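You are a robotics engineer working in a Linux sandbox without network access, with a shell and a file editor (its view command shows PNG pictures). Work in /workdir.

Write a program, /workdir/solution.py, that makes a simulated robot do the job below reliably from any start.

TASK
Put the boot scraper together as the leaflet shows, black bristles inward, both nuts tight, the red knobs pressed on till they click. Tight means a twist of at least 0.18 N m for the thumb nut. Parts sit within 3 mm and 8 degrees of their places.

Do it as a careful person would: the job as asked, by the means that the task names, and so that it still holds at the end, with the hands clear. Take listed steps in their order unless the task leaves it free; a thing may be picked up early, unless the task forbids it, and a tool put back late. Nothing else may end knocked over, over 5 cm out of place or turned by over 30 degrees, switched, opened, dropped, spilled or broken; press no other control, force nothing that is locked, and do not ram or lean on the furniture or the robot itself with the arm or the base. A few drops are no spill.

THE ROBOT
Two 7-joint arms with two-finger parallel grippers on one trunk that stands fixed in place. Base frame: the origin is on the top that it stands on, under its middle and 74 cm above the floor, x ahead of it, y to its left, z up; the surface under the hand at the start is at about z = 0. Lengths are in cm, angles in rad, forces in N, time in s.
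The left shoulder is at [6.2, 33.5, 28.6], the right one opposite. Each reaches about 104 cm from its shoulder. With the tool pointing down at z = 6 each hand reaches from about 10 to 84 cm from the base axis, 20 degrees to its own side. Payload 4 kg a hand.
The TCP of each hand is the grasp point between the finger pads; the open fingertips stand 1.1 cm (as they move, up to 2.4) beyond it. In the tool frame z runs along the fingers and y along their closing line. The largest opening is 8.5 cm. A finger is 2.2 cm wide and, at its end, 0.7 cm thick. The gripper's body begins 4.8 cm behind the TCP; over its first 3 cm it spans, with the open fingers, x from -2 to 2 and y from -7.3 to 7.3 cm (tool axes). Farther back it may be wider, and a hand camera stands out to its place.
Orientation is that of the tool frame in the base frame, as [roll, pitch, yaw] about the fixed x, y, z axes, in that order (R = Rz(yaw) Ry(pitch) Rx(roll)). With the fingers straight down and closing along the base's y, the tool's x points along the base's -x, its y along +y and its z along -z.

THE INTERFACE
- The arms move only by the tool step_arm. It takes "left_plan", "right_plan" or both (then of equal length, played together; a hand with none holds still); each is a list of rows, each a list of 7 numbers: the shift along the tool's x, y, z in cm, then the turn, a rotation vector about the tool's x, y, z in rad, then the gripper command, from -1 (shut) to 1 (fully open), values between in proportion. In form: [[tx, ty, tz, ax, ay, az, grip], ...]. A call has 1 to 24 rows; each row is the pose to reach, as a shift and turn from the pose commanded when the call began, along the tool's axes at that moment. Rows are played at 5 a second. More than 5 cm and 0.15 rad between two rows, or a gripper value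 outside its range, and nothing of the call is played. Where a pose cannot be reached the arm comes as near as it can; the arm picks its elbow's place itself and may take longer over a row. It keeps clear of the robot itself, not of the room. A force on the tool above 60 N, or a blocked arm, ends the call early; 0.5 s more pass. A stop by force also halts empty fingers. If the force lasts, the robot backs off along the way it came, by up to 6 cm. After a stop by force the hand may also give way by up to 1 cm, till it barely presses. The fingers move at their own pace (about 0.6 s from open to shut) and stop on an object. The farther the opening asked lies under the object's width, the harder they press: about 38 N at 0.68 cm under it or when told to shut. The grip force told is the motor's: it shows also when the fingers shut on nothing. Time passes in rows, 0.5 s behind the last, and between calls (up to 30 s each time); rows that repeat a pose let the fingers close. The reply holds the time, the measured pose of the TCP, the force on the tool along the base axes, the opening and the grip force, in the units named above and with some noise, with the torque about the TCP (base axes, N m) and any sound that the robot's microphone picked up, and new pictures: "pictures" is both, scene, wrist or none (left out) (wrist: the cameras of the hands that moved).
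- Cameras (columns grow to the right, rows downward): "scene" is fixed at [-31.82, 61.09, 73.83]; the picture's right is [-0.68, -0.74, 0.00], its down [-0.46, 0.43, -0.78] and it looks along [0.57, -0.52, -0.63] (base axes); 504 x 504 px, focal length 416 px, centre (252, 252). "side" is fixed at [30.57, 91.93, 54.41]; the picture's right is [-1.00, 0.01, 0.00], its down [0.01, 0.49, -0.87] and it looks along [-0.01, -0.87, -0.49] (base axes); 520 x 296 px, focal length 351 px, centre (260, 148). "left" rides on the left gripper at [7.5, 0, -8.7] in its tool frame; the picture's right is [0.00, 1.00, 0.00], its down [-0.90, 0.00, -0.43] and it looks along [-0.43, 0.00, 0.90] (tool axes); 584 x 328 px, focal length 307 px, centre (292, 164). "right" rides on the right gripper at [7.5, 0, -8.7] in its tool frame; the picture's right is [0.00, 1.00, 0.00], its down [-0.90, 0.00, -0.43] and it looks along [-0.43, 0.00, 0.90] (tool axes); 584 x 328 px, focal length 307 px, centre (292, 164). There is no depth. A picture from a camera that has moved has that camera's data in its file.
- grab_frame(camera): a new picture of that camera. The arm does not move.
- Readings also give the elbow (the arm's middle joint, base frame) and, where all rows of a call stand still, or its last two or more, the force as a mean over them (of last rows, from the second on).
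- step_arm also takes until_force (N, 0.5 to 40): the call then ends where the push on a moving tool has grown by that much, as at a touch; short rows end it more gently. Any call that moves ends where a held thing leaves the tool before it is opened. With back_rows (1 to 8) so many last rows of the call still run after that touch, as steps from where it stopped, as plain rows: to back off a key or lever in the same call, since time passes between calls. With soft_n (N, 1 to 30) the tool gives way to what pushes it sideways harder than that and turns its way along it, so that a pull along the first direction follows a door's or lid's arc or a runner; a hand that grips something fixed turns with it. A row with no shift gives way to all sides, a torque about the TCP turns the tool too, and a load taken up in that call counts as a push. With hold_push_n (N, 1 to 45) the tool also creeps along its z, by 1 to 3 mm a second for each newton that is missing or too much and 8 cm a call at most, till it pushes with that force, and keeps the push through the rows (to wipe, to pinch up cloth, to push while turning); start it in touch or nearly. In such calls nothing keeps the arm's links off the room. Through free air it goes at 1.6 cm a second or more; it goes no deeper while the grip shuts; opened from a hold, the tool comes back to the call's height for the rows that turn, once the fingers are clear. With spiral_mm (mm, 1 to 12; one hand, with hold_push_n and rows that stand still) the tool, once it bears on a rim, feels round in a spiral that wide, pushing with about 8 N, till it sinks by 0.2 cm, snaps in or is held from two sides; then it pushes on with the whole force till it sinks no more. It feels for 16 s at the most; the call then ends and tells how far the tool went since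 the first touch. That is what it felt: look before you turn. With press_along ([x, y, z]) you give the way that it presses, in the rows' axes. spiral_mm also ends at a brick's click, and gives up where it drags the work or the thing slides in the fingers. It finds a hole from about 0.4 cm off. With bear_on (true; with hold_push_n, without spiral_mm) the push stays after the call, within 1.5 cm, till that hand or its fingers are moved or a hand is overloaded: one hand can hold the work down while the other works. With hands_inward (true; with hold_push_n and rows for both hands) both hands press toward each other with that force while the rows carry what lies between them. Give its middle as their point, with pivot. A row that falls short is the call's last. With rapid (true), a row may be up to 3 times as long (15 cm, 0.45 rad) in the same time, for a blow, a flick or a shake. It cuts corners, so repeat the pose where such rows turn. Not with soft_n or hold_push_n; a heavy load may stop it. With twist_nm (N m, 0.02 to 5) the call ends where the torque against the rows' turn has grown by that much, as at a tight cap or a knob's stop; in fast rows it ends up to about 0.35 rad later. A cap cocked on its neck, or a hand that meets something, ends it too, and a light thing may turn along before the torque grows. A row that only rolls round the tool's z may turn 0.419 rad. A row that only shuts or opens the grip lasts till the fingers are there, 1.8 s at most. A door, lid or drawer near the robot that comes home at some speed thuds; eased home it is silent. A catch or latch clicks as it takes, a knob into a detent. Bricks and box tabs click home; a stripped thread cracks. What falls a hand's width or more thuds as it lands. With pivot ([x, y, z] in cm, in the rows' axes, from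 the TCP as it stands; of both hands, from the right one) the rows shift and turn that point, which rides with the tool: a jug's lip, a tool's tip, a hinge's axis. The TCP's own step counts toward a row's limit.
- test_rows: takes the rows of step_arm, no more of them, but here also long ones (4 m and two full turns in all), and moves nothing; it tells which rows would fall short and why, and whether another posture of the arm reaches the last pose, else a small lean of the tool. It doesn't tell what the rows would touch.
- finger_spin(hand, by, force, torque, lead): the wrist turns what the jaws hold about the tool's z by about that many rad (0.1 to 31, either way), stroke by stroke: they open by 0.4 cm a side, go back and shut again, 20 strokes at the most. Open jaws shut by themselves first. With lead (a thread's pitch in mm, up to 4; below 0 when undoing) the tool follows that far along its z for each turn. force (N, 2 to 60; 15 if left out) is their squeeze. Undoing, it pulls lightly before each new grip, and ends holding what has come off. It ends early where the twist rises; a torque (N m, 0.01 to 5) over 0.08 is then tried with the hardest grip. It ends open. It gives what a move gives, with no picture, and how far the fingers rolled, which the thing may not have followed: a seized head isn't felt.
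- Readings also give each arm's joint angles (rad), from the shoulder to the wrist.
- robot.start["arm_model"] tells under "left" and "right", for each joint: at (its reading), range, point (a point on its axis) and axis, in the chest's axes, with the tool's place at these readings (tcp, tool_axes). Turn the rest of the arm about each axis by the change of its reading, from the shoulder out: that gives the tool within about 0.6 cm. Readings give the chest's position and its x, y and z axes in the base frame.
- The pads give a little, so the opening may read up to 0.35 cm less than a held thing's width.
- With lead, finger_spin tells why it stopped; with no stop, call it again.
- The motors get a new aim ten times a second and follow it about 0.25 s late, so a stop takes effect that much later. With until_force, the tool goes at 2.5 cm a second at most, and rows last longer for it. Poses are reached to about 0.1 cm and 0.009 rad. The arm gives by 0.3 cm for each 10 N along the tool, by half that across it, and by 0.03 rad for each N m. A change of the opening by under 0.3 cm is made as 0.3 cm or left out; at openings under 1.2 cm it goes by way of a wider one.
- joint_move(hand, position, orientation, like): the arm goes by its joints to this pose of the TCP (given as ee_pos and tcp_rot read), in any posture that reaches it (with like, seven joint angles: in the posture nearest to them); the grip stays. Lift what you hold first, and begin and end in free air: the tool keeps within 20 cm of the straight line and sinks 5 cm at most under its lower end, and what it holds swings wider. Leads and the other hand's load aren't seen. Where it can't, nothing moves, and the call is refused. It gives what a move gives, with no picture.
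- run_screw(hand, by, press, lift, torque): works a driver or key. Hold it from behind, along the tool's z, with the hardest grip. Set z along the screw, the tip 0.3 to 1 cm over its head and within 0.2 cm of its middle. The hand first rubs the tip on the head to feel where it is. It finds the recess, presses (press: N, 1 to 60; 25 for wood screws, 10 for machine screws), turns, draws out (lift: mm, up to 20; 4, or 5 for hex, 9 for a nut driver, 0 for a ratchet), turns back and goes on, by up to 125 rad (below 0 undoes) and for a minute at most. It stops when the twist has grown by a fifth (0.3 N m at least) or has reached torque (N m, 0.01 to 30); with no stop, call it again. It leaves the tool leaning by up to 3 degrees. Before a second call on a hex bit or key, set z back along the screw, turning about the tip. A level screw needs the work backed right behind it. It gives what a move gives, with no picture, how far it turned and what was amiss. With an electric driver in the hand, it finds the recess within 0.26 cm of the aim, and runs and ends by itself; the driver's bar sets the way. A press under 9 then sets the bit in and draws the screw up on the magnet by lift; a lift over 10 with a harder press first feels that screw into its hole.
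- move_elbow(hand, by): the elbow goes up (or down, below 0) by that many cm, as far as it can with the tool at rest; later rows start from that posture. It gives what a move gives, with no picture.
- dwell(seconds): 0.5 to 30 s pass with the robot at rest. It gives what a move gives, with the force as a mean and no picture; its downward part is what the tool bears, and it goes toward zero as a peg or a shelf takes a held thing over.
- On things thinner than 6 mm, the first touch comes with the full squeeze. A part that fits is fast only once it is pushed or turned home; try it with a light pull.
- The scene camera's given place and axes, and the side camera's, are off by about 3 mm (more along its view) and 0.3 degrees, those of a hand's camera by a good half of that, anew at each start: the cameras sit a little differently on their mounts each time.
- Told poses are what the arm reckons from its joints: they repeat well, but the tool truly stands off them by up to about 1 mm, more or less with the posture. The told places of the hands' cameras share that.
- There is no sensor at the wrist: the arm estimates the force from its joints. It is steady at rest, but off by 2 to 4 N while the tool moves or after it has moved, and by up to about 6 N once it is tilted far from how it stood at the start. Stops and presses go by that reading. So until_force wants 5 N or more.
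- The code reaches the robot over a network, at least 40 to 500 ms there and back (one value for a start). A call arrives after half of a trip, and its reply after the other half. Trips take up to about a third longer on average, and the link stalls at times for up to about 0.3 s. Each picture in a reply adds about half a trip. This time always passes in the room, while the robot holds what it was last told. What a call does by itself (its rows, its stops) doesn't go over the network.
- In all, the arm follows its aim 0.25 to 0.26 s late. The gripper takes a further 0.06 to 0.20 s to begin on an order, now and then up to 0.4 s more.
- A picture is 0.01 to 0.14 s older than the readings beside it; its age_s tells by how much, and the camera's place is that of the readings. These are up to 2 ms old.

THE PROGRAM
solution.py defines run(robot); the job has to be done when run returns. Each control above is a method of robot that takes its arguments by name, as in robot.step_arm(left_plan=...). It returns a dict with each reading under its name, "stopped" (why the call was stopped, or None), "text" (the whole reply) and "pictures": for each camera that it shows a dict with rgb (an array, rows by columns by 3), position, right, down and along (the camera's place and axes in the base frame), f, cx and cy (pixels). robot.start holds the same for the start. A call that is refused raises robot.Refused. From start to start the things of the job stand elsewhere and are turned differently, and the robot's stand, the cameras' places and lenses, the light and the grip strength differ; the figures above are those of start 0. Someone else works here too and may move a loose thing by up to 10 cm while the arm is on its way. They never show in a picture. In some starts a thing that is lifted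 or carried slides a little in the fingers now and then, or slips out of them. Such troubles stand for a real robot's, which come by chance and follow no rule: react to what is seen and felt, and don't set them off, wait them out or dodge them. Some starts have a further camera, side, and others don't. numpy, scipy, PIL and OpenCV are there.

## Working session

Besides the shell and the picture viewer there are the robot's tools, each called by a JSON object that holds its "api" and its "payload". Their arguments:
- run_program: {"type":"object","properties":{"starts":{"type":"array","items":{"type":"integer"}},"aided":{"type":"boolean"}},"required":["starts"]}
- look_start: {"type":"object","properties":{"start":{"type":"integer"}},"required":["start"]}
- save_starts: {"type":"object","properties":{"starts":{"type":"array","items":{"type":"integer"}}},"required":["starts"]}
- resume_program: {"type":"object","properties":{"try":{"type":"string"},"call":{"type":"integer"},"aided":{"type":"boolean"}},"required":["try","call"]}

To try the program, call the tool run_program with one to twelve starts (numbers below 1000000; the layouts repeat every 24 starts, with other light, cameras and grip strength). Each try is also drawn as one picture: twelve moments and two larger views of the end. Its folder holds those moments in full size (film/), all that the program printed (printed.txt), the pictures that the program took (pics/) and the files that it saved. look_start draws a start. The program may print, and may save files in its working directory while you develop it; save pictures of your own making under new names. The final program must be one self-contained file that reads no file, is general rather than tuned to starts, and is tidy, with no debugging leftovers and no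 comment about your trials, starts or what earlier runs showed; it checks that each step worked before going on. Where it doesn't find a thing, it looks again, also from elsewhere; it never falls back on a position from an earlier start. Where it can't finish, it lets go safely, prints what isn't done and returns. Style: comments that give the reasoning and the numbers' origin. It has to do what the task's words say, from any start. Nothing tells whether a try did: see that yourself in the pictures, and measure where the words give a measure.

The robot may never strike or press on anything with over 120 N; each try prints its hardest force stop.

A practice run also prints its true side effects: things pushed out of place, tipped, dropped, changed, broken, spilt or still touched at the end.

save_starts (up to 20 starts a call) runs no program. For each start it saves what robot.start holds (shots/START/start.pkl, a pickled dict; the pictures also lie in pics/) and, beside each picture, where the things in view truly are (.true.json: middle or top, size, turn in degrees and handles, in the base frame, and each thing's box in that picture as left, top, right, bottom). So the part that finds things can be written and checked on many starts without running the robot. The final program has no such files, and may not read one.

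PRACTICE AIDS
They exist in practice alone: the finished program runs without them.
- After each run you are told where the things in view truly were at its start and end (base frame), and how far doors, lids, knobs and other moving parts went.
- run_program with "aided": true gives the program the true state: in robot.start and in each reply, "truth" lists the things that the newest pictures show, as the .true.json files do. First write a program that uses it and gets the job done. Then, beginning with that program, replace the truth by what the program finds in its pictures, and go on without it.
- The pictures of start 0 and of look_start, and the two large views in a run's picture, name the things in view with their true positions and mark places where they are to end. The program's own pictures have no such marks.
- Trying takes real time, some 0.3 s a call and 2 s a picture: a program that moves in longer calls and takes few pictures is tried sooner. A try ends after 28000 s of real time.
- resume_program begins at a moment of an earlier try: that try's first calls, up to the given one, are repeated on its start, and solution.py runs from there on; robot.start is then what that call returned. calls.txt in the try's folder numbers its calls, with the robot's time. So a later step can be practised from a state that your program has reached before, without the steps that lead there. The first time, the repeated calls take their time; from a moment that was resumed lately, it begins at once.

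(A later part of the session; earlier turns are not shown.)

```bash
cd /workdir; cat dev/src/80_planning.py
```

```text
# --------------------------------------------------------------- planning

class Grasp:
    """A way to hold a part: the tool's pose in the part's frame, and the width between the pads."""

    def __init__(self, closing, approach, tips, width, cost=0.0):
        self.pose = frame(approach, np.cross(closing, approach), tips) @ shift(0, 0, -fingertip(width))
        self.width, self.cost = width, cost

    def squared(self, kind, hold):
        """A hold as it is once the pads have centred the part and squared it up. Only the
        part's place and pitch between them stay as they were."""
        planned = inverse(self.pose)
        twist = twist_between(planned, kind.nearest_twin(inverse(hold), planned), kind.middle(planned))
        return inverse(twisted(planned, twist * [1, 0, 1, 0, 1, 0], kind.middle(planned)))


def fan(closing, approach, tips, width, cost):
    """Grasps pitched about the closing line, whose pads' corners all reach equally deep."""
    return [Grasp(closing, apply(turn(closing, pitch), approach), tips - approach * PAD_HALF * abs(np.sin(pitch)),
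                  width, cost + 4 * pitch ** 2) for pitch in np.array([0, 20, -20, 35, -35, 50, -50]) * DEG]


def grasps_round(heights, width):
    """Grasps across a round part from all sides, with the tips a little past its middle."""
    return [Grasp(Y, approach, height * Z + depth * approach, width, 4 * (0.45 - depth) + 2 * (height - heights[0]))
            for approach in apply(turn(Y, circle(24)), Z) for height in heights for depth in (0.45, 0.25)]


# Long parts are best held off their middle, so that the camera sees most of them. A brush is held
# across its wood; one that lies on a flank can only be held across wood and bristles. A bar is held
# by the edges of a tab, which leaves its holes in view.
GRASPS = {
    SOLE: [grasp for x, cost in ((-3.0, 0), (-1.5, 1.5), (3.0, 3), (-4.8, 3), (4.8, 5))
           for grasp in fan(Y, -Z, (x, 0, 0.65), 3.16, cost) + fan(Y, -Z, (x, 0, 1.05), 3.16, cost + 1.5)
           + fan(Y, Z, (x, 0, 1.6), 3.16, cost)
           + [g for s in SIGNS for depth in (1.5, 1.0)
              for g in fan(Z, s * Y, (x, s * (depth - 1.58), 2.18), 4.36, cost + 3 - 2 * depth)]],
    BAR: [grasp for s, t in itertools.product(SIGNS, SIGNS)
          for grasp in fan(t * X, -Z, (s * 4.91, 1.03, 0.7), 4.18, 2 + 2 * t)
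          + fan(t * X, unit(Z + Y), (s * 4.91, 1.8, 1.6), 4.18, 1)
          + fan(t * Z, Y, (s * 1.2, 0.5, 0.145), 0.29, 3)],
    SIDE: [grasp for x, cost in ((2.5, 0), (-2.5, 0.7), (4.0, 2), (-4.0, 2.5))
           for grasp in [g for s in SIGNS for g in fan(s * Y, -Z, (s * x, 1.275, -0.3), 5.15, cost)]
           + fan(Z, Y, (x, 0.3, 0), 3.36, cost + 1) + fan(Z, -Y, (x, 0.1, 0), 3.36, cost + 1)],
    NUT: grasps_round([1.09], 2.6),
    KNOB: grasps_round([0.9, 1.3], 2.56),
}
# How a part may be put down: the axis that it tips about; its ways of lying, as an angle about that
# axis and the number of regrasps still needed from there; and how far off it may be let go and still
# drop into them. That is some 15 degrees less than the angle at which its weight passes its edge.
RESTS = {
    SOLE: (X, ((0, 0), (90, 1), (-90, 1)), (0, 15, 25, 30, 35, 40)),
    BAR: (X, ((0, 0),), (0, 15, 30, 40)),
    SIDE: (X, ((0, 0), (180, 0), (90, 1)), (0, 15, 25, 30, 35)),
    NUT: (Y, ((0, 0), (90, 1), (-90, 1)), (0, 15)),
    KNOB: (Y, ((0, 0), (90, 1), (-90, 1)), (0, 15, 30)),
}


class Seat:
    """A part's place, in the scraper's frame. The part meets its guide `entry` above it, and stays
    `proud` of it until it is screwed or pressed home."""

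    def __init__(self, kind, pose, entry, proud=0.0):
        self.kind, self.pose, self.entry, self.proud = kind, pose, entry, proud


# In the leaflet's order. Each bar's tabs and each side brush's bristles point inward.
SEATS = ([Seat(SOLE, shift(0, y, PLATE_TOP), LEDGE_TOP - PLATE_TOP) for y in (0, -SOLE_PITCH, SOLE_PITCH)]
         + [Seat(BAR, shift(s * STUD_X, 0, LEDGE_TOP) @ turn(Z, s * np.pi / 2), STUD_TOP - LEDGE_TOP) for s in SIGNS]
         + [Seat(NUT, shift(s * STUD_X, 0, 3.7), STUD_TOP - 3.7, 0.6) for s in SIGNS]
         + [Seat(SIDE, shift(0, s * POST_Y, z + 1.7) @ turn(Z, (1 + s) * np.pi / 2), TIP_TOP - z)
            for z in (PEDESTAL_TOP, PEDESTAL_TOP + 3.4) for s in SIGNS]
         + [Seat(KNOB, shift(0, s * POST_Y, POST_TOP), TIP_TOP - POST_TOP, 0.12) for s in SIGNS])
HOVER, STANDOFF = 2.2, 7.0  # a held part waits so high over its guide, an empty hand so far before a part


def slant(tools):
    return angle_between(tools[..., :3, 2], -Z)


def crowding(gap):
    """The cost of working with so little room; positions are good to about a millimetre."""
    return np.inf if gap < 0.12 else 16 * max(0.6 - gap, 0) ** 2


def cheapest(candidates, complete, patience=150):
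    """The least total cost and its result. Each candidate comes with the cost known
    beforehand; `complete` gives the rest, which takes longer, and the result."""
    best, best_result = np.inf, None
    for count, (cost, *candidate) in enumerate(sorted(candidates, key=lambda entry: entry[0])):
        if cost >= best or (count >= patience and best_result is not None):
            break
        more, result = complete(*candidate)
        if cost + more < best:
            best, best_result = cost + more, result
    return best, best_result


class Way:
    """Straight moves of the tool: it starts from `posture`, works at `tool` with the
    fingers `opening` apart when they are open, and leaves along `track`."""

    def __init__(self, arm, posture, track, opening):
        self.arm, self.posture, self.opening = arm, posture, opening
        self.start, self.tool, *self.exit = track


class Planner:
    """Finds the grasps and ways for one part, in the scene as it is now."""

    def __init__(self, scene, part):
        self.scene, self.part, self.kind = scene, part, part.kind
        self.obstacles = {arm: scene.obstacles(arm, part) + SELF_GUARD for arm in scene.body.arms}
        self.spins = turn(Z, circle(24)) if self.kind.is_round else self.kind.twins

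    def room(self, obstacles, tool, hold, width, back):
        """The gap round the gripper, shut on the part and as it comes or leaves open
        along `back`, and the opening that makes this gap widest."""
        points, radii = gripper_balls(round(width, 1))
        shut = obstacles.clearance(apply(tool, points), radii, 1.0)
        if shut < 0.12:
            return shut, width
        obstacles = obstacles + self.kind.shape.at(tool @ inverse(hold))
        tools = np.array([shift(*back * part) for part in (0, 0.12, 0.3, 0.6, 1)]) @ tool
        best = -np.inf, width
        for opening in width + np.array([1.4, 0.9, 0.6]):
            if best[0] < (opening - width) / 2:
                points, radii = gripper_balls(round(opening, 1))
                best = max(best, (obstacles.clearance(apply(tools, points), radii, 1.0), opening))
        return min(shut, best[0]), best[1]

    def reaches(self, arm, tracks):
        """For each track of tool poses that the arm can follow: the least cost, the track's
        number, and its postures, the best family first."""
        options, costs = postures(arm.side, tracks.reshape(-1, 4, 4))
        options = options.reshape(tracks.shape[:2] + options.shape[1:])
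        costs = (costs.reshape(options.shape[:3]).max(1) + 0.3 * effort(arm.posture, options[:, 0])
                 + 4 * np.abs(np.diff(options, axis=1)).max((1, 3)) ** 2)
        return [(cost.min(), k, options[k][:, cost.argsort()[:np.isfinite(cost).sum()]])
                for k, cost in enumerate(costs) if np.isfinite(cost.min())]

    def free_posture(self, arm, track, families):
        """The posture from which the links stay clear along a track that hasn't failed before, or None."""
        if any(side == arm.side and np.allclose(track[1], tool, atol=0.45) for side, tool in self.scene.failures):
            return None
        return next((path[0] for path in np.swapaxes(families, 0, 1)[:8]
                     if arm.link_clearance(path, self.obstacles[arm]) >= 2), None)

    def way(self, arm, track, families, hold, width, back):
        """The cost for lack of room, and the Way along a track if there is one."""
        gap, opening = self.room(self.obstacles[arm], track[1], hold, width, back)
        posture = self.free_posture(arm, track, families) if np.isfinite(crowding(gap)) else None
        return (np.inf, None) if posture is None else (crowding(gap), Way(arm, posture, track, opening))

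    def to_seat(self, arm, hold, width, seat, spins=None):
        """The cost and the Way of bringing the part straight down onto a seat."""
        tools = self.scene.base @ seat.pose @ (self.spins if spins is None else spins) @ hold
        tools, rise = tools[slant(tools) < 25 * DEG], seat.entry + HOVER
        if not len(tools):
            return np.inf, None
        tracks = np.stack([raised(tools, rise), tools], 1)
        return cheapest([(cost + 14 * slant(tools[k]) ** 2, k, families)
                         for cost, k, families in self.reaches(arm, tracks)],
                        lambda k, families: self.way(arm, tracks[k], families, hold, width, rise * Z), 4)

    def releases(self, hold, width):
        """How the part could be let go over a bare board: cost, pose then, and pose once it has settled."""
        axis, rests, leans = RESTS[self.kind]
        found, floor = [], box(PLANK, 60, 60, (-9, 0))
        for (angle, regrasps), lean in itertools.product(rests, {s * lean for s in SIGNS for lean in leans}):
            poses = turn(axis, np.array([angle + lean, angle]) * DEG) @ shift(*-self.kind.outline.middle)
            pose, settled = (raised(pose, -apply(pose, self.kind.points)[:, 2].min()) for pose in poses)
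            tool = pose @ hold
            if slant(tool) < 68 * DEG:
                gap = self.room(floor, tool, hold, width, -4 * tool[:3, 2])[0]
                found.append((20 * regrasps + 12 * (lean * DEG) ** 2 + 4 * slant(tool) ** 2 + crowding(gap),
                              pose, settled))
        return sorted((entry for entry in found if np.isfinite(entry[0])), key=lambda entry: entry[0])

    def spots(self):
        """Places and headings on the board or the table where the part would lie free, with their costs."""
        base, found = self.scene.base, []
        others = self.scene.things(self.part) + (BOARD[1:] + STATION).at(base) + MAST + COLUMNS
        half, breadth = self.kind.outline.radius - 1.5, np.ptp(self.kind.points[:, 1]) / 2
        for x, y, heading in itertools.product(np.arange(-27, 28, 3), np.arange(-42, 43, 3), circle(12)):
            spot = shift(x, y, 0) @ turn(Z, heading)
            spine = apply(spot, np.outer(spaced(-half, half, 2), X))
            past_edge = np.max(np.abs(spine[:, :2]) - (BOARD_X, BOARD_Y), 1)
            if past_edge.max() < -breadth - 1 or past_edge.min() > breadth + 2.5:
                level = BOARD_TOP if past_edge.max() < 0 else 0
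                gap = others.clearance(apply(base, spine + (level + 0.5) * Z), breadth, 7)
                if gap > 2.3:
                    found.append((0.15 * (7 - gap) ** 2 + 0.03 * np.hypot(x, y) + (0 if level else 1.5),
                                  base @ raised(spot, level)))
        return sorted(found, key=lambda entry: entry[0])[:300]

    def to_board(self, arm, hold, width):
        """The cost of putting the part down on the board, with the Way and the pose it will settle in."""
        def place(pose, settled):
            tools = np.array([spot for _, spot in self.spots]) @ pose @ hold
            tracks = np.stack([raised(tools, 4), tools, tools @ shift(0, 0, -5)], 1)

            def check(k, families):
                cost, way = self.way(arm, tracks[k], families, hold, width, -5 * tools[k, :3, 2])
                return cost, (way, self.spots[k][1] @ settled)

            return cheapest([(cost + self.spots[k][0], k, families)
                             for cost, k, families in self.reaches(arm, tracks)], check, 12)

        return cheapest(self.releases(hold, width), place, 1) if self.spots else (np.inf, None)

    def pick(self, seat=None):
        """The best grasp and the Way to it, for going on to a seat or else to the board; or None."""
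        pose = self.part.pose
        if self.kind.is_round:  # with its y level, a round part on its side can be taken from above
            pose = frame(pose[:3, 2], Z, pose[:3, 3])
        # The part first rises off any peg or post, then leaves the way that the hand came.
        cloud = apply(pose, self.kind.points)
        guides = (BASE + BOARD).at(self.scene.base).near(cloud, 0.1).bounds()[1][:, 2]
        rise = max([1.0, *(guides - cloud[:, 2].min() + 0.6)])
        candidates = []
        for grasp in GRASPS[self.kind]:
            tools = pose @ self.spins @ grasp.pose
            tools = tools[(slant(tools) < 56 * DEG) & (np.abs(tools[:, 2, 1]) < 0.4)]
            if seat:
                onward = 0 if slant(grasp.pose) < 25 * DEG or slant(grasp.pose @ HALF_Y) < 25 * DEG else np.inf
            else:
                onward = len(tools) and min([np.inf] + [r[0] for r in self.releases(grasp.pose, grasp.width)])
            if len(tools) and np.isfinite(onward):
                backed = tools @ shift(0, 0, -STANDOFF)
                tracks = np.stack([backed, tools, raised(tools, rise), raised(backed, rise)], 1)
                candidates += [(cost + grasp.cost + onward + 4 * slant(tools[k]) ** 2 + arm.reluctance(pose[:3, 3]),
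                                arm, grasp, onward, tracks[k], families)
                               for arm in self.scene.body.arms for cost, k, families in self.reaches(arm, tracks)]

        @functools.lru_cache(None)
        def going_on(arm, grasp):
            if seat:
                return self.to_seat(arm, grasp.pose, grasp.width, seat)[0]
            return self.to_board(arm, grasp.pose, grasp.width)[0]

        def complete(arm, grasp, onward, track, families):
            cost, way = self.way(arm, track, families, grasp.pose, grasp.width, -STANDOFF * track[1, :3, 2])
            return (cost + going_on(arm, grasp) - onward, (grasp, way)) if way else (np.inf, None)

        return cheapest(candidates, complete, 60)[1]

    def shove(self):
        """The Way to push the part into the open with shut fingers, and its pose then; or None."""
        pose, middle = self.part.pose, self.part.middle
        cloud = apply(pose, self.kind.points)
        floor = cloud[:, 2].min()
        others = (self.scene.fixtures() + self.scene.things(self.part)).near(cloud, 12)
        body = cloud[cloud[:, 2] > floor + 0.4]
        walls = others[others.bounds()[1][:, 2] > floor + 0.4]

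        def gaps(push):
            return walls.distances(body + push).min(0, initial=3)

        candidates, hold = [], Grasp(Y, -Z, (0, 0, 0), 0).pose
        for heading in levelled(pose) @ turn(Z, circle(12 if self.kind.is_round else 4)):
            along = heading[:3, 0]
            behind = np.max((middle - cloud) @ along)
            push = along * max(3.5, 0.9 * behind)
            x, y, _ = apply(inverse(self.scene.base), middle + push)
            is_free = min(gaps(push * part).min() for part in (0.25, 0.5, 0.75, 1)) > min(0, gaps(0).min()) - 0.3
            gain = gaps(push).mean() - gaps(0).mean()
            if is_free and gain > 0.03 and all(low < v < high for v, (low, high) in zip((x, y), NEAR_BOARD)):
                # The fingers push 0.5 cm over the floor, from 0.8 cm behind the part. The hand
                # is upright, or leans back or aside.
                tips = frame(Z, along, (*(middle - along * (behind + PAD_HALF + 0.8))[:2], floor + 0.5))
                leans = [np.eye(4)] + [raised(turn(axis, angle), PAD_HALF * np.sin(angle))
                                       for axis in (-Y, X, -X) for angle in (20 * DEG, 35 * DEG)]
                tools = (tips @ np.array(leans)[:, None] @ turn(Z, circle(4)) @ hold).reshape(-1, 4, 4)
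                ends = shift(*push + 0.8 * along) @ tools
                tracks = np.stack([tools @ shift(0, 0, -STANDOFF), tools, ends, raised(shift(*-along / 2) @ ends, 6)], 1)
                candidates += [(cost - 20 * gain + arm.reluctance(middle) + 8 * slant(tools[k]), arm, tracks[k], families, push)
                               for arm in self.scene.body.arms for cost, k, families in self.reaches(arm, tracks)]

        def complete(arm, track, families, push):
            points, radii = gripper_balls(0)
            obstacles = self.obstacles[arm]
            gap = min((obstacles + self.part.shape).clearance(apply(along_line(*track[:2], 5), points), radii),
                      obstacles.clearance(apply(along_line(*track[1:3], 8), points), radii))
            posture = self.free_posture(arm, track, families)
            if posture is None:
                return np.inf, None
            return crowding(gap), (Way(arm, posture, track, 0), shift(*push) @ pose)

        return cheapest(candidates, complete)[1]
```

```bash
cd /workdir; cat dev/src/90_job.py; cat dev/log.py; cat dev/lib.py; cat dev/build.sh
```

```text
# ---------------------------------------------------------------- the job

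TOUCH = 8.0      # the force reading drifts by up to 6 N, so less would stop the arm in free air
TWIST = 0.3      # N m; the 0.18 that is asked, and 0.12 for the wrist's friction in the reading
STROKE = 0.6     # the fingers clear the bar's tabs within this angle of its length, either way
NUT_WIDTH = 2.6  # across the flats of its twelve-sided head
KNOB_TOP = 2.09


class Job:
    """The moves that make up the work, and their order."""

    def __init__(self, scene):
        self.scene, self.body = scene, scene.body

    @contextlib.contextmanager
    def following(self, way):
        """Goes to the start of a way. One that comes to grief isn't planned again."""
        try:
            self.scene.go(way.arm, way.posture)
            if not way.arm.can_slide(way.tool, *way.exit):
                raise NoWay("the %s arm can't reach there" % way.arm.side)
            yield way.arm
        except Setback:
            self.scene.failures.append((way.arm.side, way.tool))
            raise

    # ---- taking and holding

    def last_look(self, arm, part):
        """Checks from above a part that all is still in place, and returns the small
        motion that takes the part from where it was thought to be to where it shows."""
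        kind, before, view = part.kind, part.pose, self.scene.view(arm)
        sights = self.scene.sights([view], part.middle, part)
        if sights and self.scene.refresh([view], part):
            prior = belief(before, (0.12, 0.12, 0.05), (0.02, 0.02, 0.03))
            part.pose = kind.outline.fit(before, sights, (0.4, 0.25, 0.15), prior)
            if kind.shows(part.pose, sights):
                return shift(*part.middle - kind.middle(before)) if kind.is_round else part.pose @ inverse(before)
        raise Setback('something has been moved')

    def take(self, part, grasp, way):
        """Picks a part up."""
        kind = part.kind
        way.arm.open_to(way.opening)
        with self.following(way) as arm:
            seen = self.last_look(arm, part)
            start, tool, *exit_poses = (seen @ pose for pose in (way.start, way.tool, *way.exit))
            if arm.slide(tool @ shift(0, 0, -2.5), until_force=12) or arm.slide(tool, 0.6, until_force=12):
                arm.slide(start)
                raise Setback('the fingers met something on their way to a ' + kind.name)
            arm.open_to(0)
            if not -0.45 < arm.gap - grasp.width < 0.35 or arm.gap < 0.1:
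                arm.open_to(way.opening)
                arm.slide(start)
                raise Setback("the fingers didn't shut on the " + kind.name)
            arm.part, arm.width = part, arm.gap
            arm.hold = arm.first_hold = grasp.squared(kind, inverse(part.pose) @ arm.tool)
            if any(arm.slide(pose, 0.8, until_force=15) for pose in exit_poses):
                arm.slide(tool, 0.8, until_force=TOUCH)
                arm.let_go(way.opening)
                arm.slide(start, 1.0, until_force=20)
                raise Setback('a %s is caught' % kind.name)
        self.scene.look_in_hand(arm)

    def put_down(self, arm):
        """Lays the held part on a free spot, as near to upright as can be."""
        part = arm.part
        plan = Planner(self.scene, part).to_board(arm, arm.hold, arm.width)[1]
        if plan is None:
            raise NoWay('no room to put a %s down' % part.kind.name)
        way, settled = plan
        with self.following(way):
            if not arm.slide(raised(way.tool, 1.0), 1.0, until_force=TOUCH):
                arm.slide(raised(way.tool, -0.25), 0.2, until_force=5)
            arm.let_go(way.opening)
            part.pose = settled
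            arm.slide(arm.tool @ shift(0, 0, -5), 0.6, until_force=20)

    def shove(self, part):
        """Pushes a part into the open; tells whether there was a way to."""
        plan = Planner(self.scene, part).shove()
        if plan is None:
            return False
        way, pose = plan
        way.arm.open_to(0)
        with self.following(way) as arm:
            if not self.scene.refresh([self.scene.view(arm)]):
                raise Setback('something has been moved')
            if arm.slide(way.tool, 0.8, until_force=12):
                arm.slide(way.start)
                raise Setback('the fingers met something beside a ' + part.kind.name)
            pushed, lifted = way.exit
            is_stuck = arm.slide(pushed, 0.5, until_force=12)
            arm.slide(shift(*(lifted - pushed)[:3, 3]) @ arm.tool, 1.0, until_force=15)
            if is_stuck:
                raise Setback("a %s won't slide" % part.kind.name)
        part.pose = pose
        return True

    # ---- fitting

    def insert(self, way, seat):
        """Lowers the held part onto its seat, and tells whether it went all the way."""
        arm, part = way.arm, way.arm.part
        # Twice, the second time from just over the guide, one picture shows both part and scraper.
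        for height in (0.7, 0.3):
            view = self.scene.look_in_hand(arm)
            target = part.kind.nearest_twin(self.scene.base_in([view], part) @ seat.pose, part.pose)
            goal = raised(target @ arm.hold, seat.proud)
            change = twist_between(way.tool, goal, goal[:3, 3])
            if length(change[:3]) > 0.7 or length(change[3:]) > 6 * DEG:
                return False  # it has slid in the fingers, so the room for them must be checked anew
            arm.slide(raised(goal, seat.entry - seat.proud + height), until_force=12)

        def height_left():
            return (arm.tool - goal)[2, 3]

        # The lowest thing that a part could stand on instead is a rib, 0.65 cm over its seat.
        for _ in range(3):
            down = (-arm.tool[2, :3]).tolist()
            arm.slide(raised(arm.tool, -0.3 - height_left()), 0.35, until_force=TOUCH)
            arm.stay(5, hold_push_n=10, press_along=down)
            if height_left() > 0.4:
                arm.stay(3, hold_push_n=12, press_along=down, spiral_mm=3)
            if height_left() <= 0.4:
                return True
        return False

    def fit(self, arm, seat):
        """Carries the held part to its seat and leaves it there."""
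        part, clicks = arm.part, self.body.clicks
        for _ in range(3):
            way = Planner(self.scene, part).to_seat(arm, arm.hold, arm.width, seat)[1]
            if way is None:
                break
            with self.following(way):
                if self.insert(way, seat):
                    arm.let_go(way.opening)
                    arm.slide(raised(arm.tool, 6), 1.0, until_force=20)
                    if not self.scene.confirm(part, seat, seat.proud, [self.scene.view(arm)]):
                        raise Setback("a %s doesn't sit in its place" % part.kind.name)
                    part.seat, part.is_home = seat, part.kind is KNOB and self.body.clicks > clicks
                    return
                arm.slide(raised(arm.tool, (way.start - arm.tool)[2, 3]), 1.0, until_force=25)
                self.scene.look_in_hand(arm)
        raise Setback("a %s won't go onto its seat" % part.kind.name)

    def way_over(self, part, tips, width, spins=None):
        """The Way down to a seated part, till the fingertips are so high over its seat."""
        hold, planner = Grasp(Y, -Z, tips * Z, width).pose, Planner(self.scene, part)
        way = cheapest([(arm.reluctance(part.middle), arm) for arm in self.body.arms],
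                       lambda arm: planner.to_seat(arm, hold, width, part.seat, spins))[1]
        if way is None:
            self.scene.failures.clear()
            raise NoWay('no hand reaches the ' + part.kind.name)
        return way

    def aimed(self, way):
        """The working pose of a way on the scraper, set right by a picture from its start."""
        return self.scene.base_in([self.scene.view(way.arm)]) @ inverse(self.scene.base) @ way.tool

    def tighten(self, part):
        """Screws a nut down till the twist rises, which takes some six turns, and sees that it is down.

        The stud stands too near the middle brush for the fingers to go round, so the
        hand works in short strokes. The torque reading is coarse: three must agree.
        """
        way, loose, stops = self.way_over(part, 0.75, NUT_WIDTH, turn(Z, circle(2))), NUT_WIDTH + 0.6, []
        way.arm.open_to(way.opening)
        with self.following(way) as arm:
            tool = self.aimed(way)
            is_on = not arm.slide(tool, 0.6, until_force=12)
            while is_on and len(stops) < 50 and sum(stops[-4:]) < 3:
                arm.open_to(loose)
                if len(stops) % 10 == 1:
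                    arm.slide(tool)
                arm.roll_to(tool @ turn(Z, -STROKE), 0.4)
                arm.open_to(0)
                is_on = abs(arm.gap - NUT_WIDTH) < 0.4
                # The first stroke presses a little, so that the thread takes.
                options = {'twist_nm': TWIST} if stops else {'hold_push_n': 6}
                stops.append(is_on and bool(arm.roll_to(tool @ turn(Z, STROKE), 0.15, **options)))
            arm.open_to(loose)
            arm.roll_to(tool, 0.4)
            arm.slide(raised(tool, 6), 1.0, until_force=20)
            part.is_home = sum(stops[-4:]) >= 3 and self.scene.confirm(part, part.seat, 0, [self.scene.view(arm)])
            if not part.is_home:
                raise Setback("a nut doesn't get tight")

    def press(self, part):
        """Presses a knob on with the shut fingertips, harder and harder till it clicks."""
        way, clicks = self.way_over(part, KNOB_TOP + 0.8, 0), self.body.clicks
        way.arm.open_to(0)
        with self.following(way) as arm:
            tool = self.aimed(way)
            arm.slide(raised(tool, -1.2), 0.35, until_force=TOUCH)
            for force in (20, 30, 38, 45):
                if self.body.clicks == clicks:
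                    arm.stay(8, hold_push_n=force)
            # A push fit may need all of 45 N, and the reading may be 4 N high. The arm gives
            # 0.3 cm per 10 N, so this adds 9 N and stays under the 60 N at which it stops.
            if self.body.clicks == clicks:
                arm.play([[0, 0, 0.27, 0, 0, 0, -1]] * 5)
            arm.slide(raised(tool, 6))
            part.is_home = self.body.clicks > clicks
            if not part.is_home:
                raise Setback("a knob doesn't click")

    # ---- the order of work

    def move(self, part, seat=None):
        """Takes a part to a seat, or else to a free spot; tells whether it could be grasped for that."""
        plan = Planner(self.scene, part).pick(seat)
        if plan is None:
            return False
        grasp, way = plan
        self.take(part, grasp, way)
        if seat:
            self.fit(way.arm, seat)
        else:
            self.put_down(way.arm)
        return True

    def bring(self, seat):
        """One move toward filling a seat: a part goes onto it, or is laid down better, or gets room."""
        scene = self.scene
        # Whatever lies loose on the scraper is in the way, so it goes first. Then the easiest part.
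        parts = [part for part in scene.loose(*KINDS) if scene.is_on_plate(part)]
        parts += sorted((part for part in scene.loose(seat.kind) if part not in parts),
                        key=lambda part: (scene.failures_near(part), -abs(part.pose[2, 2])))
        for part in parts:
            scene.examine(part)
            if scene.adopt(part) or (part.kind is seat.kind and self.move(part, seat)) or self.move(part):
                return
        for part in parts:
            if self.shove(part):
                return
            for other in scene.neighbours(part):
                scene.examine(other)
                if self.move(other) or self.shove(other):
                    return
        scene.failures.clear()
        raise Setback('no %s can be %s' % (seat.kind.name, 'grasped' if scene.loose(seat.kind) else 'found'))

    def steps_left(self):
        """What is still to do, in the leaflet's order: its name, its seat and the move toward it."""
        steps = []
        for seat in SEATS:
            part = self.scene.part_on(seat)
            if part is None:
                steps.append(('put on a ' + seat.kind.name, seat, functools.partial(self.bring, seat)))
            elif seat.kind is NUT and not part.is_home:
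                steps.append(('tighten a thumb nut', seat, functools.partial(self.tighten, part)))
            elif seat.kind is KNOB and not part.is_home:
                steps.append(('press a red knob home', seat, functools.partial(self.press, part)))
        return steps

    def free_hands(self):
        """Puts down what a hand still holds. With no spot in reach, it is lowered onto what lies beneath."""
        for arm in self.body.arms:
            for _ in range(3):
                with contextlib.suppress(Setback):
                    if arm.part:
                        self.put_down(arm)
            with contextlib.suppress(Slipped):
                if arm.part:
                    tool = arm.tool
                    arm.slide(raised(tool, -tool[2, 3]), 0.5, until_force=TOUCH)
                    arm.let_go(arm.width + 1)
                    arm.slide(tool, 1.0, until_force=20)

    def take_stock(self, kind):
        """Finds everything anew. Parts of the kind at hand are not yet held down, so they are checked too."""
        for part in [part for part in self.scene.parts if part.seat and part.kind is kind and not part.is_home]:
            heights = (part.seat.proud, part.seat.proud / 2, 0) if kind is NUT else (0,)
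            if not any(self.scene.confirm(part, part.seat, height, []) for height in heights):
                part.seat = None
        self.scene.survey()

    def work(self):
        """Works through the steps. It gives up after 25 moves in a row that complete none."""
        is_known, in_vain = False, 0
        while (steps := self.steps_left()) and in_vain < 25:
            _, seat, step = steps[0]
            try:
                if is_known:
                    step()
                else:
                    self.take_stock(seat.kind)
                    is_known = True
            except Setback as setback:
                print('Setback: %s.' % setback)
                is_known &= isinstance(setback, NoWay) and not any(arm.part for arm in self.body.arms)
                self.free_hands()
            in_vain = in_vain + 1 if self.steps_left()[:1] and self.steps_left()[0][:2] == steps[0][:2] else 0


def run(robot):
    try:
        job = Job(Scene(Body(robot)))
    except Setback as setback:
        print('Nothing is done: %s.' % setback)
        return
    job.work()
    for arm in job.body.arms:
        try:
            job.scene.park(arm)
        except Setback as setback:
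            print("The %s arm isn't parked: %s." % (arm.side, setback))
    left = [name for name, _, _ in job.steps_left()]
    print('Not done: %s.' % ', '.join(left) if left else 'The boot scraper is put together.')


# ======== development logging ========
import pickle as _pk, time as _tm, traceback as _tb, os as _os
from PIL import Image as _Im
np.set_printoptions(precision=2,suppress=True,linewidth=200)
_L=open('log.txt','w'); _S={'n':0,'tag':'','body':None,'truth':[],'t0':_tm.time()}
_TK={'sole brush':(0,0,2.2),'clamp bar':(0,.45,1.5),'side brush':(0,1.3,0),'thumb nut':(0,0,.8),'red knob':(0,0,1.05)}
def log(*a):
    t=_S['body'].reply['time'] if _S['body'] else 0
    print('%6.1f'%t,*a,file=_L,flush=True)
def _cmp(kind,pose):
    T=[t for t in _S['truth'] if t['name']==kind.name]
    if not T: return ''
    c=apply(pose,_TK[kind.name]); t=min(T,key=lambda t:length(c-t['centre']))
    return 'err %s tilt %.0f/%d'%(c-t['centre'],angle_between(pose[:3,2],Z)/DEG,t['tilt'])
_call=Body.call
def _c(self,name,**k):
    _S['body']=self
    try: r=_call(self,name,**k)
    except NoWay as e:
        log('   REFUSED',name,str(e)[:200]); raise
    side=k.get('hand') or ('left' if 'left_plan' in k else 'right'); arm=[a for a in self.arms if a.side==side][0]
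    extra=[l for l in r['text'].split('\n') if not l.startswith(('left_','right_','chest','time')) and 'joints allow' not in l and l.strip()]
    opts={a:b for a,b in k.items() if a in('until_force','hold_push_n','spiral_mm','twist_nm')}
    if name=='joint_move': opts={'dq':round(float(np.abs(np.array(k['like'])-arm.posture).max()),2)}
    log('     ',name[:5],side[0],len(k.get(side+'_plan',[])),opts,arm.tool[:3,3],'F',arm.force,'Mz',r[side+'_moment'][2],'gap %.2f'%arm.gap,' | '.join(e[:170] for e in extra))
    return r
Body.call=_c
_cs=Arm.can_slide
def _can(self,*g):
    r=_cs(self,*g)
    if not r: log('   TEST',self.body.robot.test_rows(**{self.side+'_plan':self.rows(g)})['text'][:400])
    return r
Arm.can_slide=_can
def _view(self,arm):
    r=self.body.robot.grab_frame(camera=arm.side); P=r['pictures'][arm.side]; _S['truth']=r.get('truth') or []
    _S['n']+=1; name='%03d_%s'%(_S['n'],_S['tag'])
    _pk.dump({**P,'side':arm.side,'truth':r.get('truth'),'B':self.base,'mount':arm.mount,'hold':arm.hold if arm.part else None,'first':arm.first_hold,
              'parts':[(p.kind.name,p.pose,SEATS.index(p.seat) if p.seat else None,p is arm.part) for p in self.parts],
              'read':{k:v for k,v in self.body.reply.items() if k not in('pictures','truth','arm_model')}},open(name+'.pkl','wb'))
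    log('    view',name)
    return View(P,self.fixtures()+arm.shape()+arm.other.shape(),arm.mount)
Scene.view=_view
def _wrap(cls,name,before=None,after=None):
    f=getattr(cls,name)
    def g(self,*a,**k):
        old=_S['tag']; _S['tag']=name; t0=_tm.process_time()
        if before: log(name,before(self,*a))
        try:
            r=f(self,*a,**k)
            if after: log('  ',name,'->',after(self,r,*a),'cpu %.1f'%(_tm.process_time()-t0))
            return r
        except Setback as e:
            log('  ',name,'SETBACK',e); raise
        finally: _S['tag']=old
    setattr(cls,name,g)
def _pb(sc,p): return '%s at %s tilt %.0f'%(p.kind.name,apply(inverse(sc.base),p.middle).round(1),angle_between(p.pose[:3,2],Z)/DEG)
_wrap(Scene,'survey',lambda s:'',lambda s,r:'base %s missing %s'%(s.base[:3,3],[s.missing(k) for k in KINDS]))
_wrap(Scene,'examine',lambda s,p:_pb(s,p),lambda s,r,p:_pb(s,p)+' '+_cmp(p.kind,p.pose))
_wrap(Scene,'base_in',None,lambda s,r,*a:'%s'%(twist_between(s.base,r,s.base[:3,3])*[1,1,1,57,57,57]))
_wrap(Job,'take',lambda s,p,g,w:'%s %s slant %.0f open +%.1f hold %s'%(p.kind.name,w.arm.side,slant(w.tool)/DEG,w.opening-g.width,g.pose[:3,3]))
_lih=Scene.look_in_hand
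def _l(self,arm):
    old=arm.part.pose; tag=_S['tag']; _S['tag']='hand'
    try: v=_lih(self,arm)
    finally: _S['tag']=tag
    t=twist_between(old,arm.part.pose,arm.part.kind.middle(old)); R=arm.tool[:3,:3]
    log('   in hand moved',t[:3]@R,t[3:]@R/DEG,_cmp(arm.part.kind,arm.part.pose)); return v
Scene.look_in_hand=_l
_wrap(Job,'put_down',lambda s,a:'',lambda s,r,a:'')
_wrap(Job,'insert',lambda s,w,seat:'seat %d %s slant %.0f open +%.1f'%(SEATS.index(seat),w.arm.side,slant(w.tool)/DEG,w.opening-w.arm.width),lambda s,r,w,seat:'%s off %s'%(r,(w.arm.tool-w.tool)[:3,3]))
_wrap(Scene,'confirm',None,lambda s,r,p,*a:'%s %s %s'%(r,p.kind.name,_cmp(p.kind,p.pose)))
_wrap(Scene,'adopt'); _wrap(Job,'fit'); _wrap(Job,'take_stock')
_wrap(Job,'tighten',lambda s,p:'',lambda s,r,p:''); _wrap(Job,'press',lambda s,p:'',lambda s,r,p:'')
_wrap(Job,'shove',lambda s,p:_pb(s.scene,p),lambda s,r,p:r); _wrap(Job,'move',None,None)
_print=print
def print(*a,**k):
    if 'file' not in k:
        log('PRINT',*a); _S['setbacks']=_S.get('setbacks',0)+1
    _print(*a,**k)
    if 'file' not in k and _S['setbacks']==9: raise RuntimeError('too many setbacks')
def DEBUG(kind,sights,steady,best,axes):
    t=twist_between(steady,kind.nearest_twin(best,steady),kind.middle(steady)); e,f=kind.outline.support(steady,sights[0])
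    log('   hand: ev %.0f/%.0f edges %.2f of %.0f key %.1f shows %s slid by'%(kind.evidence(steady,sights[0]),kind.evidence(best,sights[0]),f/(e+20),e,np.r_[kind.key_odds(steady,sights[0]),0].mean(),kind.shows(steady,sights)),t[:3]@axes,t[3:]@axes/DEG)
_run=run
def run(robot):
    try: _run(robot)
    except Exception: log(_tb.format_exc()); print(_tb.format_exc()[-1500:])
    print('sim %.0f real %.0f'%(_S['body'].reply['time'],_tm.time()-_S['t0']))
import glob,pickle,json,sys,types,numpy as np
from PIL import Image,ImageDraw
np.set_printoptions(precision=3,suppress=True,linewidth=200)
for _f in sorted(glob.glob('/workdir/dev/src/*.py')): exec(compile(open(_f).read(),_f,'exec'))
def start(s): return pickle.load(open(f'/workdir/shots/{s}/start.pkl','rb'))
def truths(s):
    T={}
    for f in sorted(glob.glob(f'/workdir/shots/{s}/pics/*.true.json')):
        for t in json.load(open(f))['things']: T[(t['name'],tuple(t['centre']))]=t
    return list(T.values())
def true_base(T):
    l=[t for t in T if 'leaflet' in t['name']][0]
    R=turn(Z,(l['yaw']+90)*DEG); c=np.array(l['centre'])-27.3*R[:3,0]
    return shift(c[0],c[1],0)@R
TK={'sole brush':(SOLE_SHAPE,90,(0,0,2.2)),'clamp bar':(BAR_SHAPE,0,(0,.45,1.5)),'side brush':(SIDE_SHAPE,-90,(0,1.3,0)),'thumb nut':(NUT_SHAPE,0,(0,0,.8)),'red knob':(KNOB_SHAPE,0,(0,0,1.05))}
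def true_pose(t):
    _,a,c=TK[t['name']]
    return shift(*t['centre'])@turn(Z,(t['yaw']+a)*DEG)@shift(*-np.array(c))
def tool_pose(d,h):
    T=shift(*d[h+'_ee_pos']); T[:3,:3]=Rotation.from_euler('xyz',d[h+'_tcp_rot']).as_matrix(); return T
def stack(ims,out,cols=1):
    rows=[ims[i:i+cols] for i in range(0,len(ims),cols)]
    W=max(sum(i.width for i in r) for r in rows); H=sum(max(i.height for i in r) for r in rows)
    M=Image.new('RGB',(W,H)); y=0
    for r in rows:
        x=0
        for i in r: M.paste(i,(x,y)); x+=i.width
        y+=max(i.height for i in r)
    M.save(out)
def outline(P,shape,s=2,crop=None):
    """picture with the shape's solid boundaries drawn"""
    H,W=P['rgb'].shape[:2]; crop=crop or (0,0,W,H)
    u,v=np.meshgrid((np.arange(crop[0]*s,crop[2]*s)+.5)/s,(np.arange(crop[1]*s,crop[3]*s)+.5)/s)
    rays=(np.array(P['along'])+((u-P['cx'])/P['f'])[...,None]*np.array(P['right'])+((v-P['cy'])/P['f'])[...,None]*np.array(P['down'])).reshape(-1,3)
    best=np.full(len(rays),np.inf); idx=np.full(len(rays),-1)
    for k in range(len(shape)):
        e=shape[k:k+1].spans(np.array(P['position'],float),rays)[0][0]; e[e<0]=np.inf; m=e<best; best[m]=e[m]; idx[m]=k
    idx=idx.reshape(u.shape); e=np.zeros(u.shape,bool); e[1:]|=idx[1:]!=idx[:-1]; e[:,1:]|=idx[:,1:]!=idx[:,:-1]
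    im=np.array(Image.fromarray(P['rgb']).crop(crop).resize(u.shape[::-1],Image.BICUBIC)); im[e]=(0,255,255)
    return Image.fromarray(im)
def load(f):
    P=pickle.load(open(f,'rb')); P['name']=f.split('runs/')[-1][:-4]; return P
def static(P,B=None):
    B=P['B'] if B is None else B
    return (TABLE_TOP+BOARD+STATION).at(B)+MAST+COLUMNS
def own(P): return fingers(min(8.5,P['read'][P['side']+'_finger_gap'])).at(tool_pose(P['read'],P['side']))
def show_fit(P,view,items,s=3,pad=14,crop=None):
    """items: (outline,pose,sight)"""
    I=Image.fromarray(P['rgb']).resize((584*s,328*s),Image.BICUBIC); d=ImageDraw.Draw(I); U=[]
    for o,pose,sight in items:
        pts,g,off,dis,sz,sc=o.measure(pose,sight,0.3); uv=view.project(pts)[0]; U.append(uv)
        for p,k,e in zip(uv*s,dis,np.abs(off)/sc): d.ellipse([p[0]-1,p[1]-1,p[0]+1,p[1]+1],fill=(0,255,255) if k>.3 and e<2 else (255,0,255))
    if crop is None:
        u=np.concatenate(U) if U else np.zeros((0,2))
        crop=(*np.clip(u.min(0)-pad,0,[584,328]),*np.clip(u.max(0)+pad,0,[584,328])) if len(u) else (0,0,20,20)
    I=I.crop(tuple(int(c*s) for c in crop)); ImageDraw.Draw(I).text((1,1),P.get('name','')[9:],fill=(255,255,0)); return I
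KN={k.name:k for k in KINDS}
class _R: pass
def replay(f,B=None):
    """scene, arm and view of a logged picture"""
    P=load(f); r=_R(); r.start=P['read']; body=Body(r); sc=Scene.__new__(Scene); sc.body=body; sc.base=P['B'] if B is None else B; sc.parts=[]; sc.failures=[]
    arm=[a for a in body.arms if a.side==P['side']][0]; arm.mount=P['mount']
    for name,pose,seat,held in P['parts']:
        p=Part(KN[name],pose); p.seat=None if seat is None else SEATS[seat]; sc.parts.append(p)
        if held: arm.part=p; arm.hold=P['hold']; arm.width=arm.gap
    return P,sc,arm,View(P,sc.fixtures()+arm.shape()+arm.other.shape(),arm.mount)
def pk(run,n): return glob.glob('/workdir/runs/%s/%03d_*.pkl'%(run,n))[0]
#!/bin/bash
cd /workdir; cat dev/src/*.py "$@" > solution.py; python3 -c "import ast;ast.parse(open('solution.py').read())" && wc -l solution.py
```

```bash
cd /workdir; for s in 0 4 5 6 1; do echo == $s; grep -n "PRINT" runs/016_start$s/log.txt | cut -c1-150; done; grep -n "PRINT\|SETBACK" runs/016_start22/log.txt | cut -c1-150 | head -30
```

```text
== 0
37:  65.0 PRINT Setback: a sole brush won't go onto its seat.
170: 230.2 PRINT Setback: no clear way for the left arm.
233: 336.1 PRINT Setback: a sole brush slipped from the fingers.
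333: 497.1 PRINT Setback: the fingers didn't shut on the sole brush.
537: 803.9 PRINT Setback: a sole brush slipped from the fingers.
645: 974.1 PRINT Setback: a sole brush slipped from the fingers.
1481:2179.3 PRINT Setback: a side brush slipped from the fingers.
1580:2302.0 PRINT Setback: a red knob slipped from the fingers.
1732:2493.4 PRINT The boot scraper is put together.
1745:2493.4 PRINT Traceback (most recent call last):
1757:2493.4 PRINT sim 2493 real 3100
== 4
446: 594.7 PRINT Setback: a thumb nut slipped from the fingers.
796:1083.5 PRINT Setback: the fingers didn't shut on the side brush.
980:1301.3 PRINT Setback: no clear way for the left arm.
1038:1376.2 PRINT The boot scraper is put together.
1039:1376.2 PRINT sim 1376 real 2078
== 5
247: 307.5 PRINT Setback: the fingers didn't shut on the thumb nut.
1028:1396.0 PRINT The boot scraper is put together.
1029:1396.0 PRINT sim 1396 real 1937
== 6
29:  52.0 PRINT Setback: something has been moved.
987:1476.3 PRINT The boot scraper is put together.
988:1476.3 PRINT sim 1476 real 2310
== 1
70:  93.6 PRINT Setback: something has been moved.
113: 156.1 PRINT Setback: a sole brush slipped from the fingers.
339: 438.0 PRINT Setback: a sole brush doesn't sit in its place.
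581: 733.1 PRINT Setback: a nut doesn't get tight.
1247:1628.5 PRINT The boot scraper is put together.
1248:1628.5 PRINT sim 1628 real 2481
67:  93.1    fit SETBACK a sole brush doesn't sit in its place
68:  93.1    move SETBACK a sole brush doesn't sit in its place
69:  93.1 PRINT Setback: a sole brush doesn't sit in its place.
99: 144.1    take SETBACK a sole brush slipped from the fingers
100: 144.1    move SETBACK a sole brush slipped from the fingers
101: 144.1 PRINT Setback: a sole brush slipped from the fingers.
259: 368.5    fit SETBACK a sole brush won't go onto its seat
260: 368.5    move SETBACK a sole brush won't go onto its seat
261: 368.5 PRINT Setback: a sole brush won't go onto its seat.
263: 368.5    put_down SETBACK no room to put a sole brush down
265: 368.5    put_down SETBACK no room to put a sole brush down
267: 368.5    put_down SETBACK no room to put a sole brush down
333: 466.6    take SETBACK a sole brush slipped from the fingers
334: 466.6    move SETBACK a sole brush slipped from the fingers
335: 466.6 PRINT Setback: a sole brush slipped from the fingers.
424: 615.1    fit SETBACK a sole brush won't go onto its seat
425: 615.1    move SETBACK a sole brush won't go onto its seat
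426: 615.1 PRINT Setback: a sole brush won't go onto its seat.
428: 615.1    put_down SETBACK no room to put a sole brush down
430: 615.1    put_down SETBACK no room to put a sole brush down
432: 615.1    put_down SETBACK no room to put a sole brush down
513: 745.6    take SETBACK something has been moved
514: 745.6    move SETBACK something has been moved
515: 745.6 PRINT Setback: something has been moved.
1221:1750.9 PRINT Not done: put on a sole brush, put on a clamp bar, put on a clamp bar, put on a thumb nut, put on a thumb nut, put on a side brush, 
1222:1750.9 PRINT sim 1751 real 2115
```

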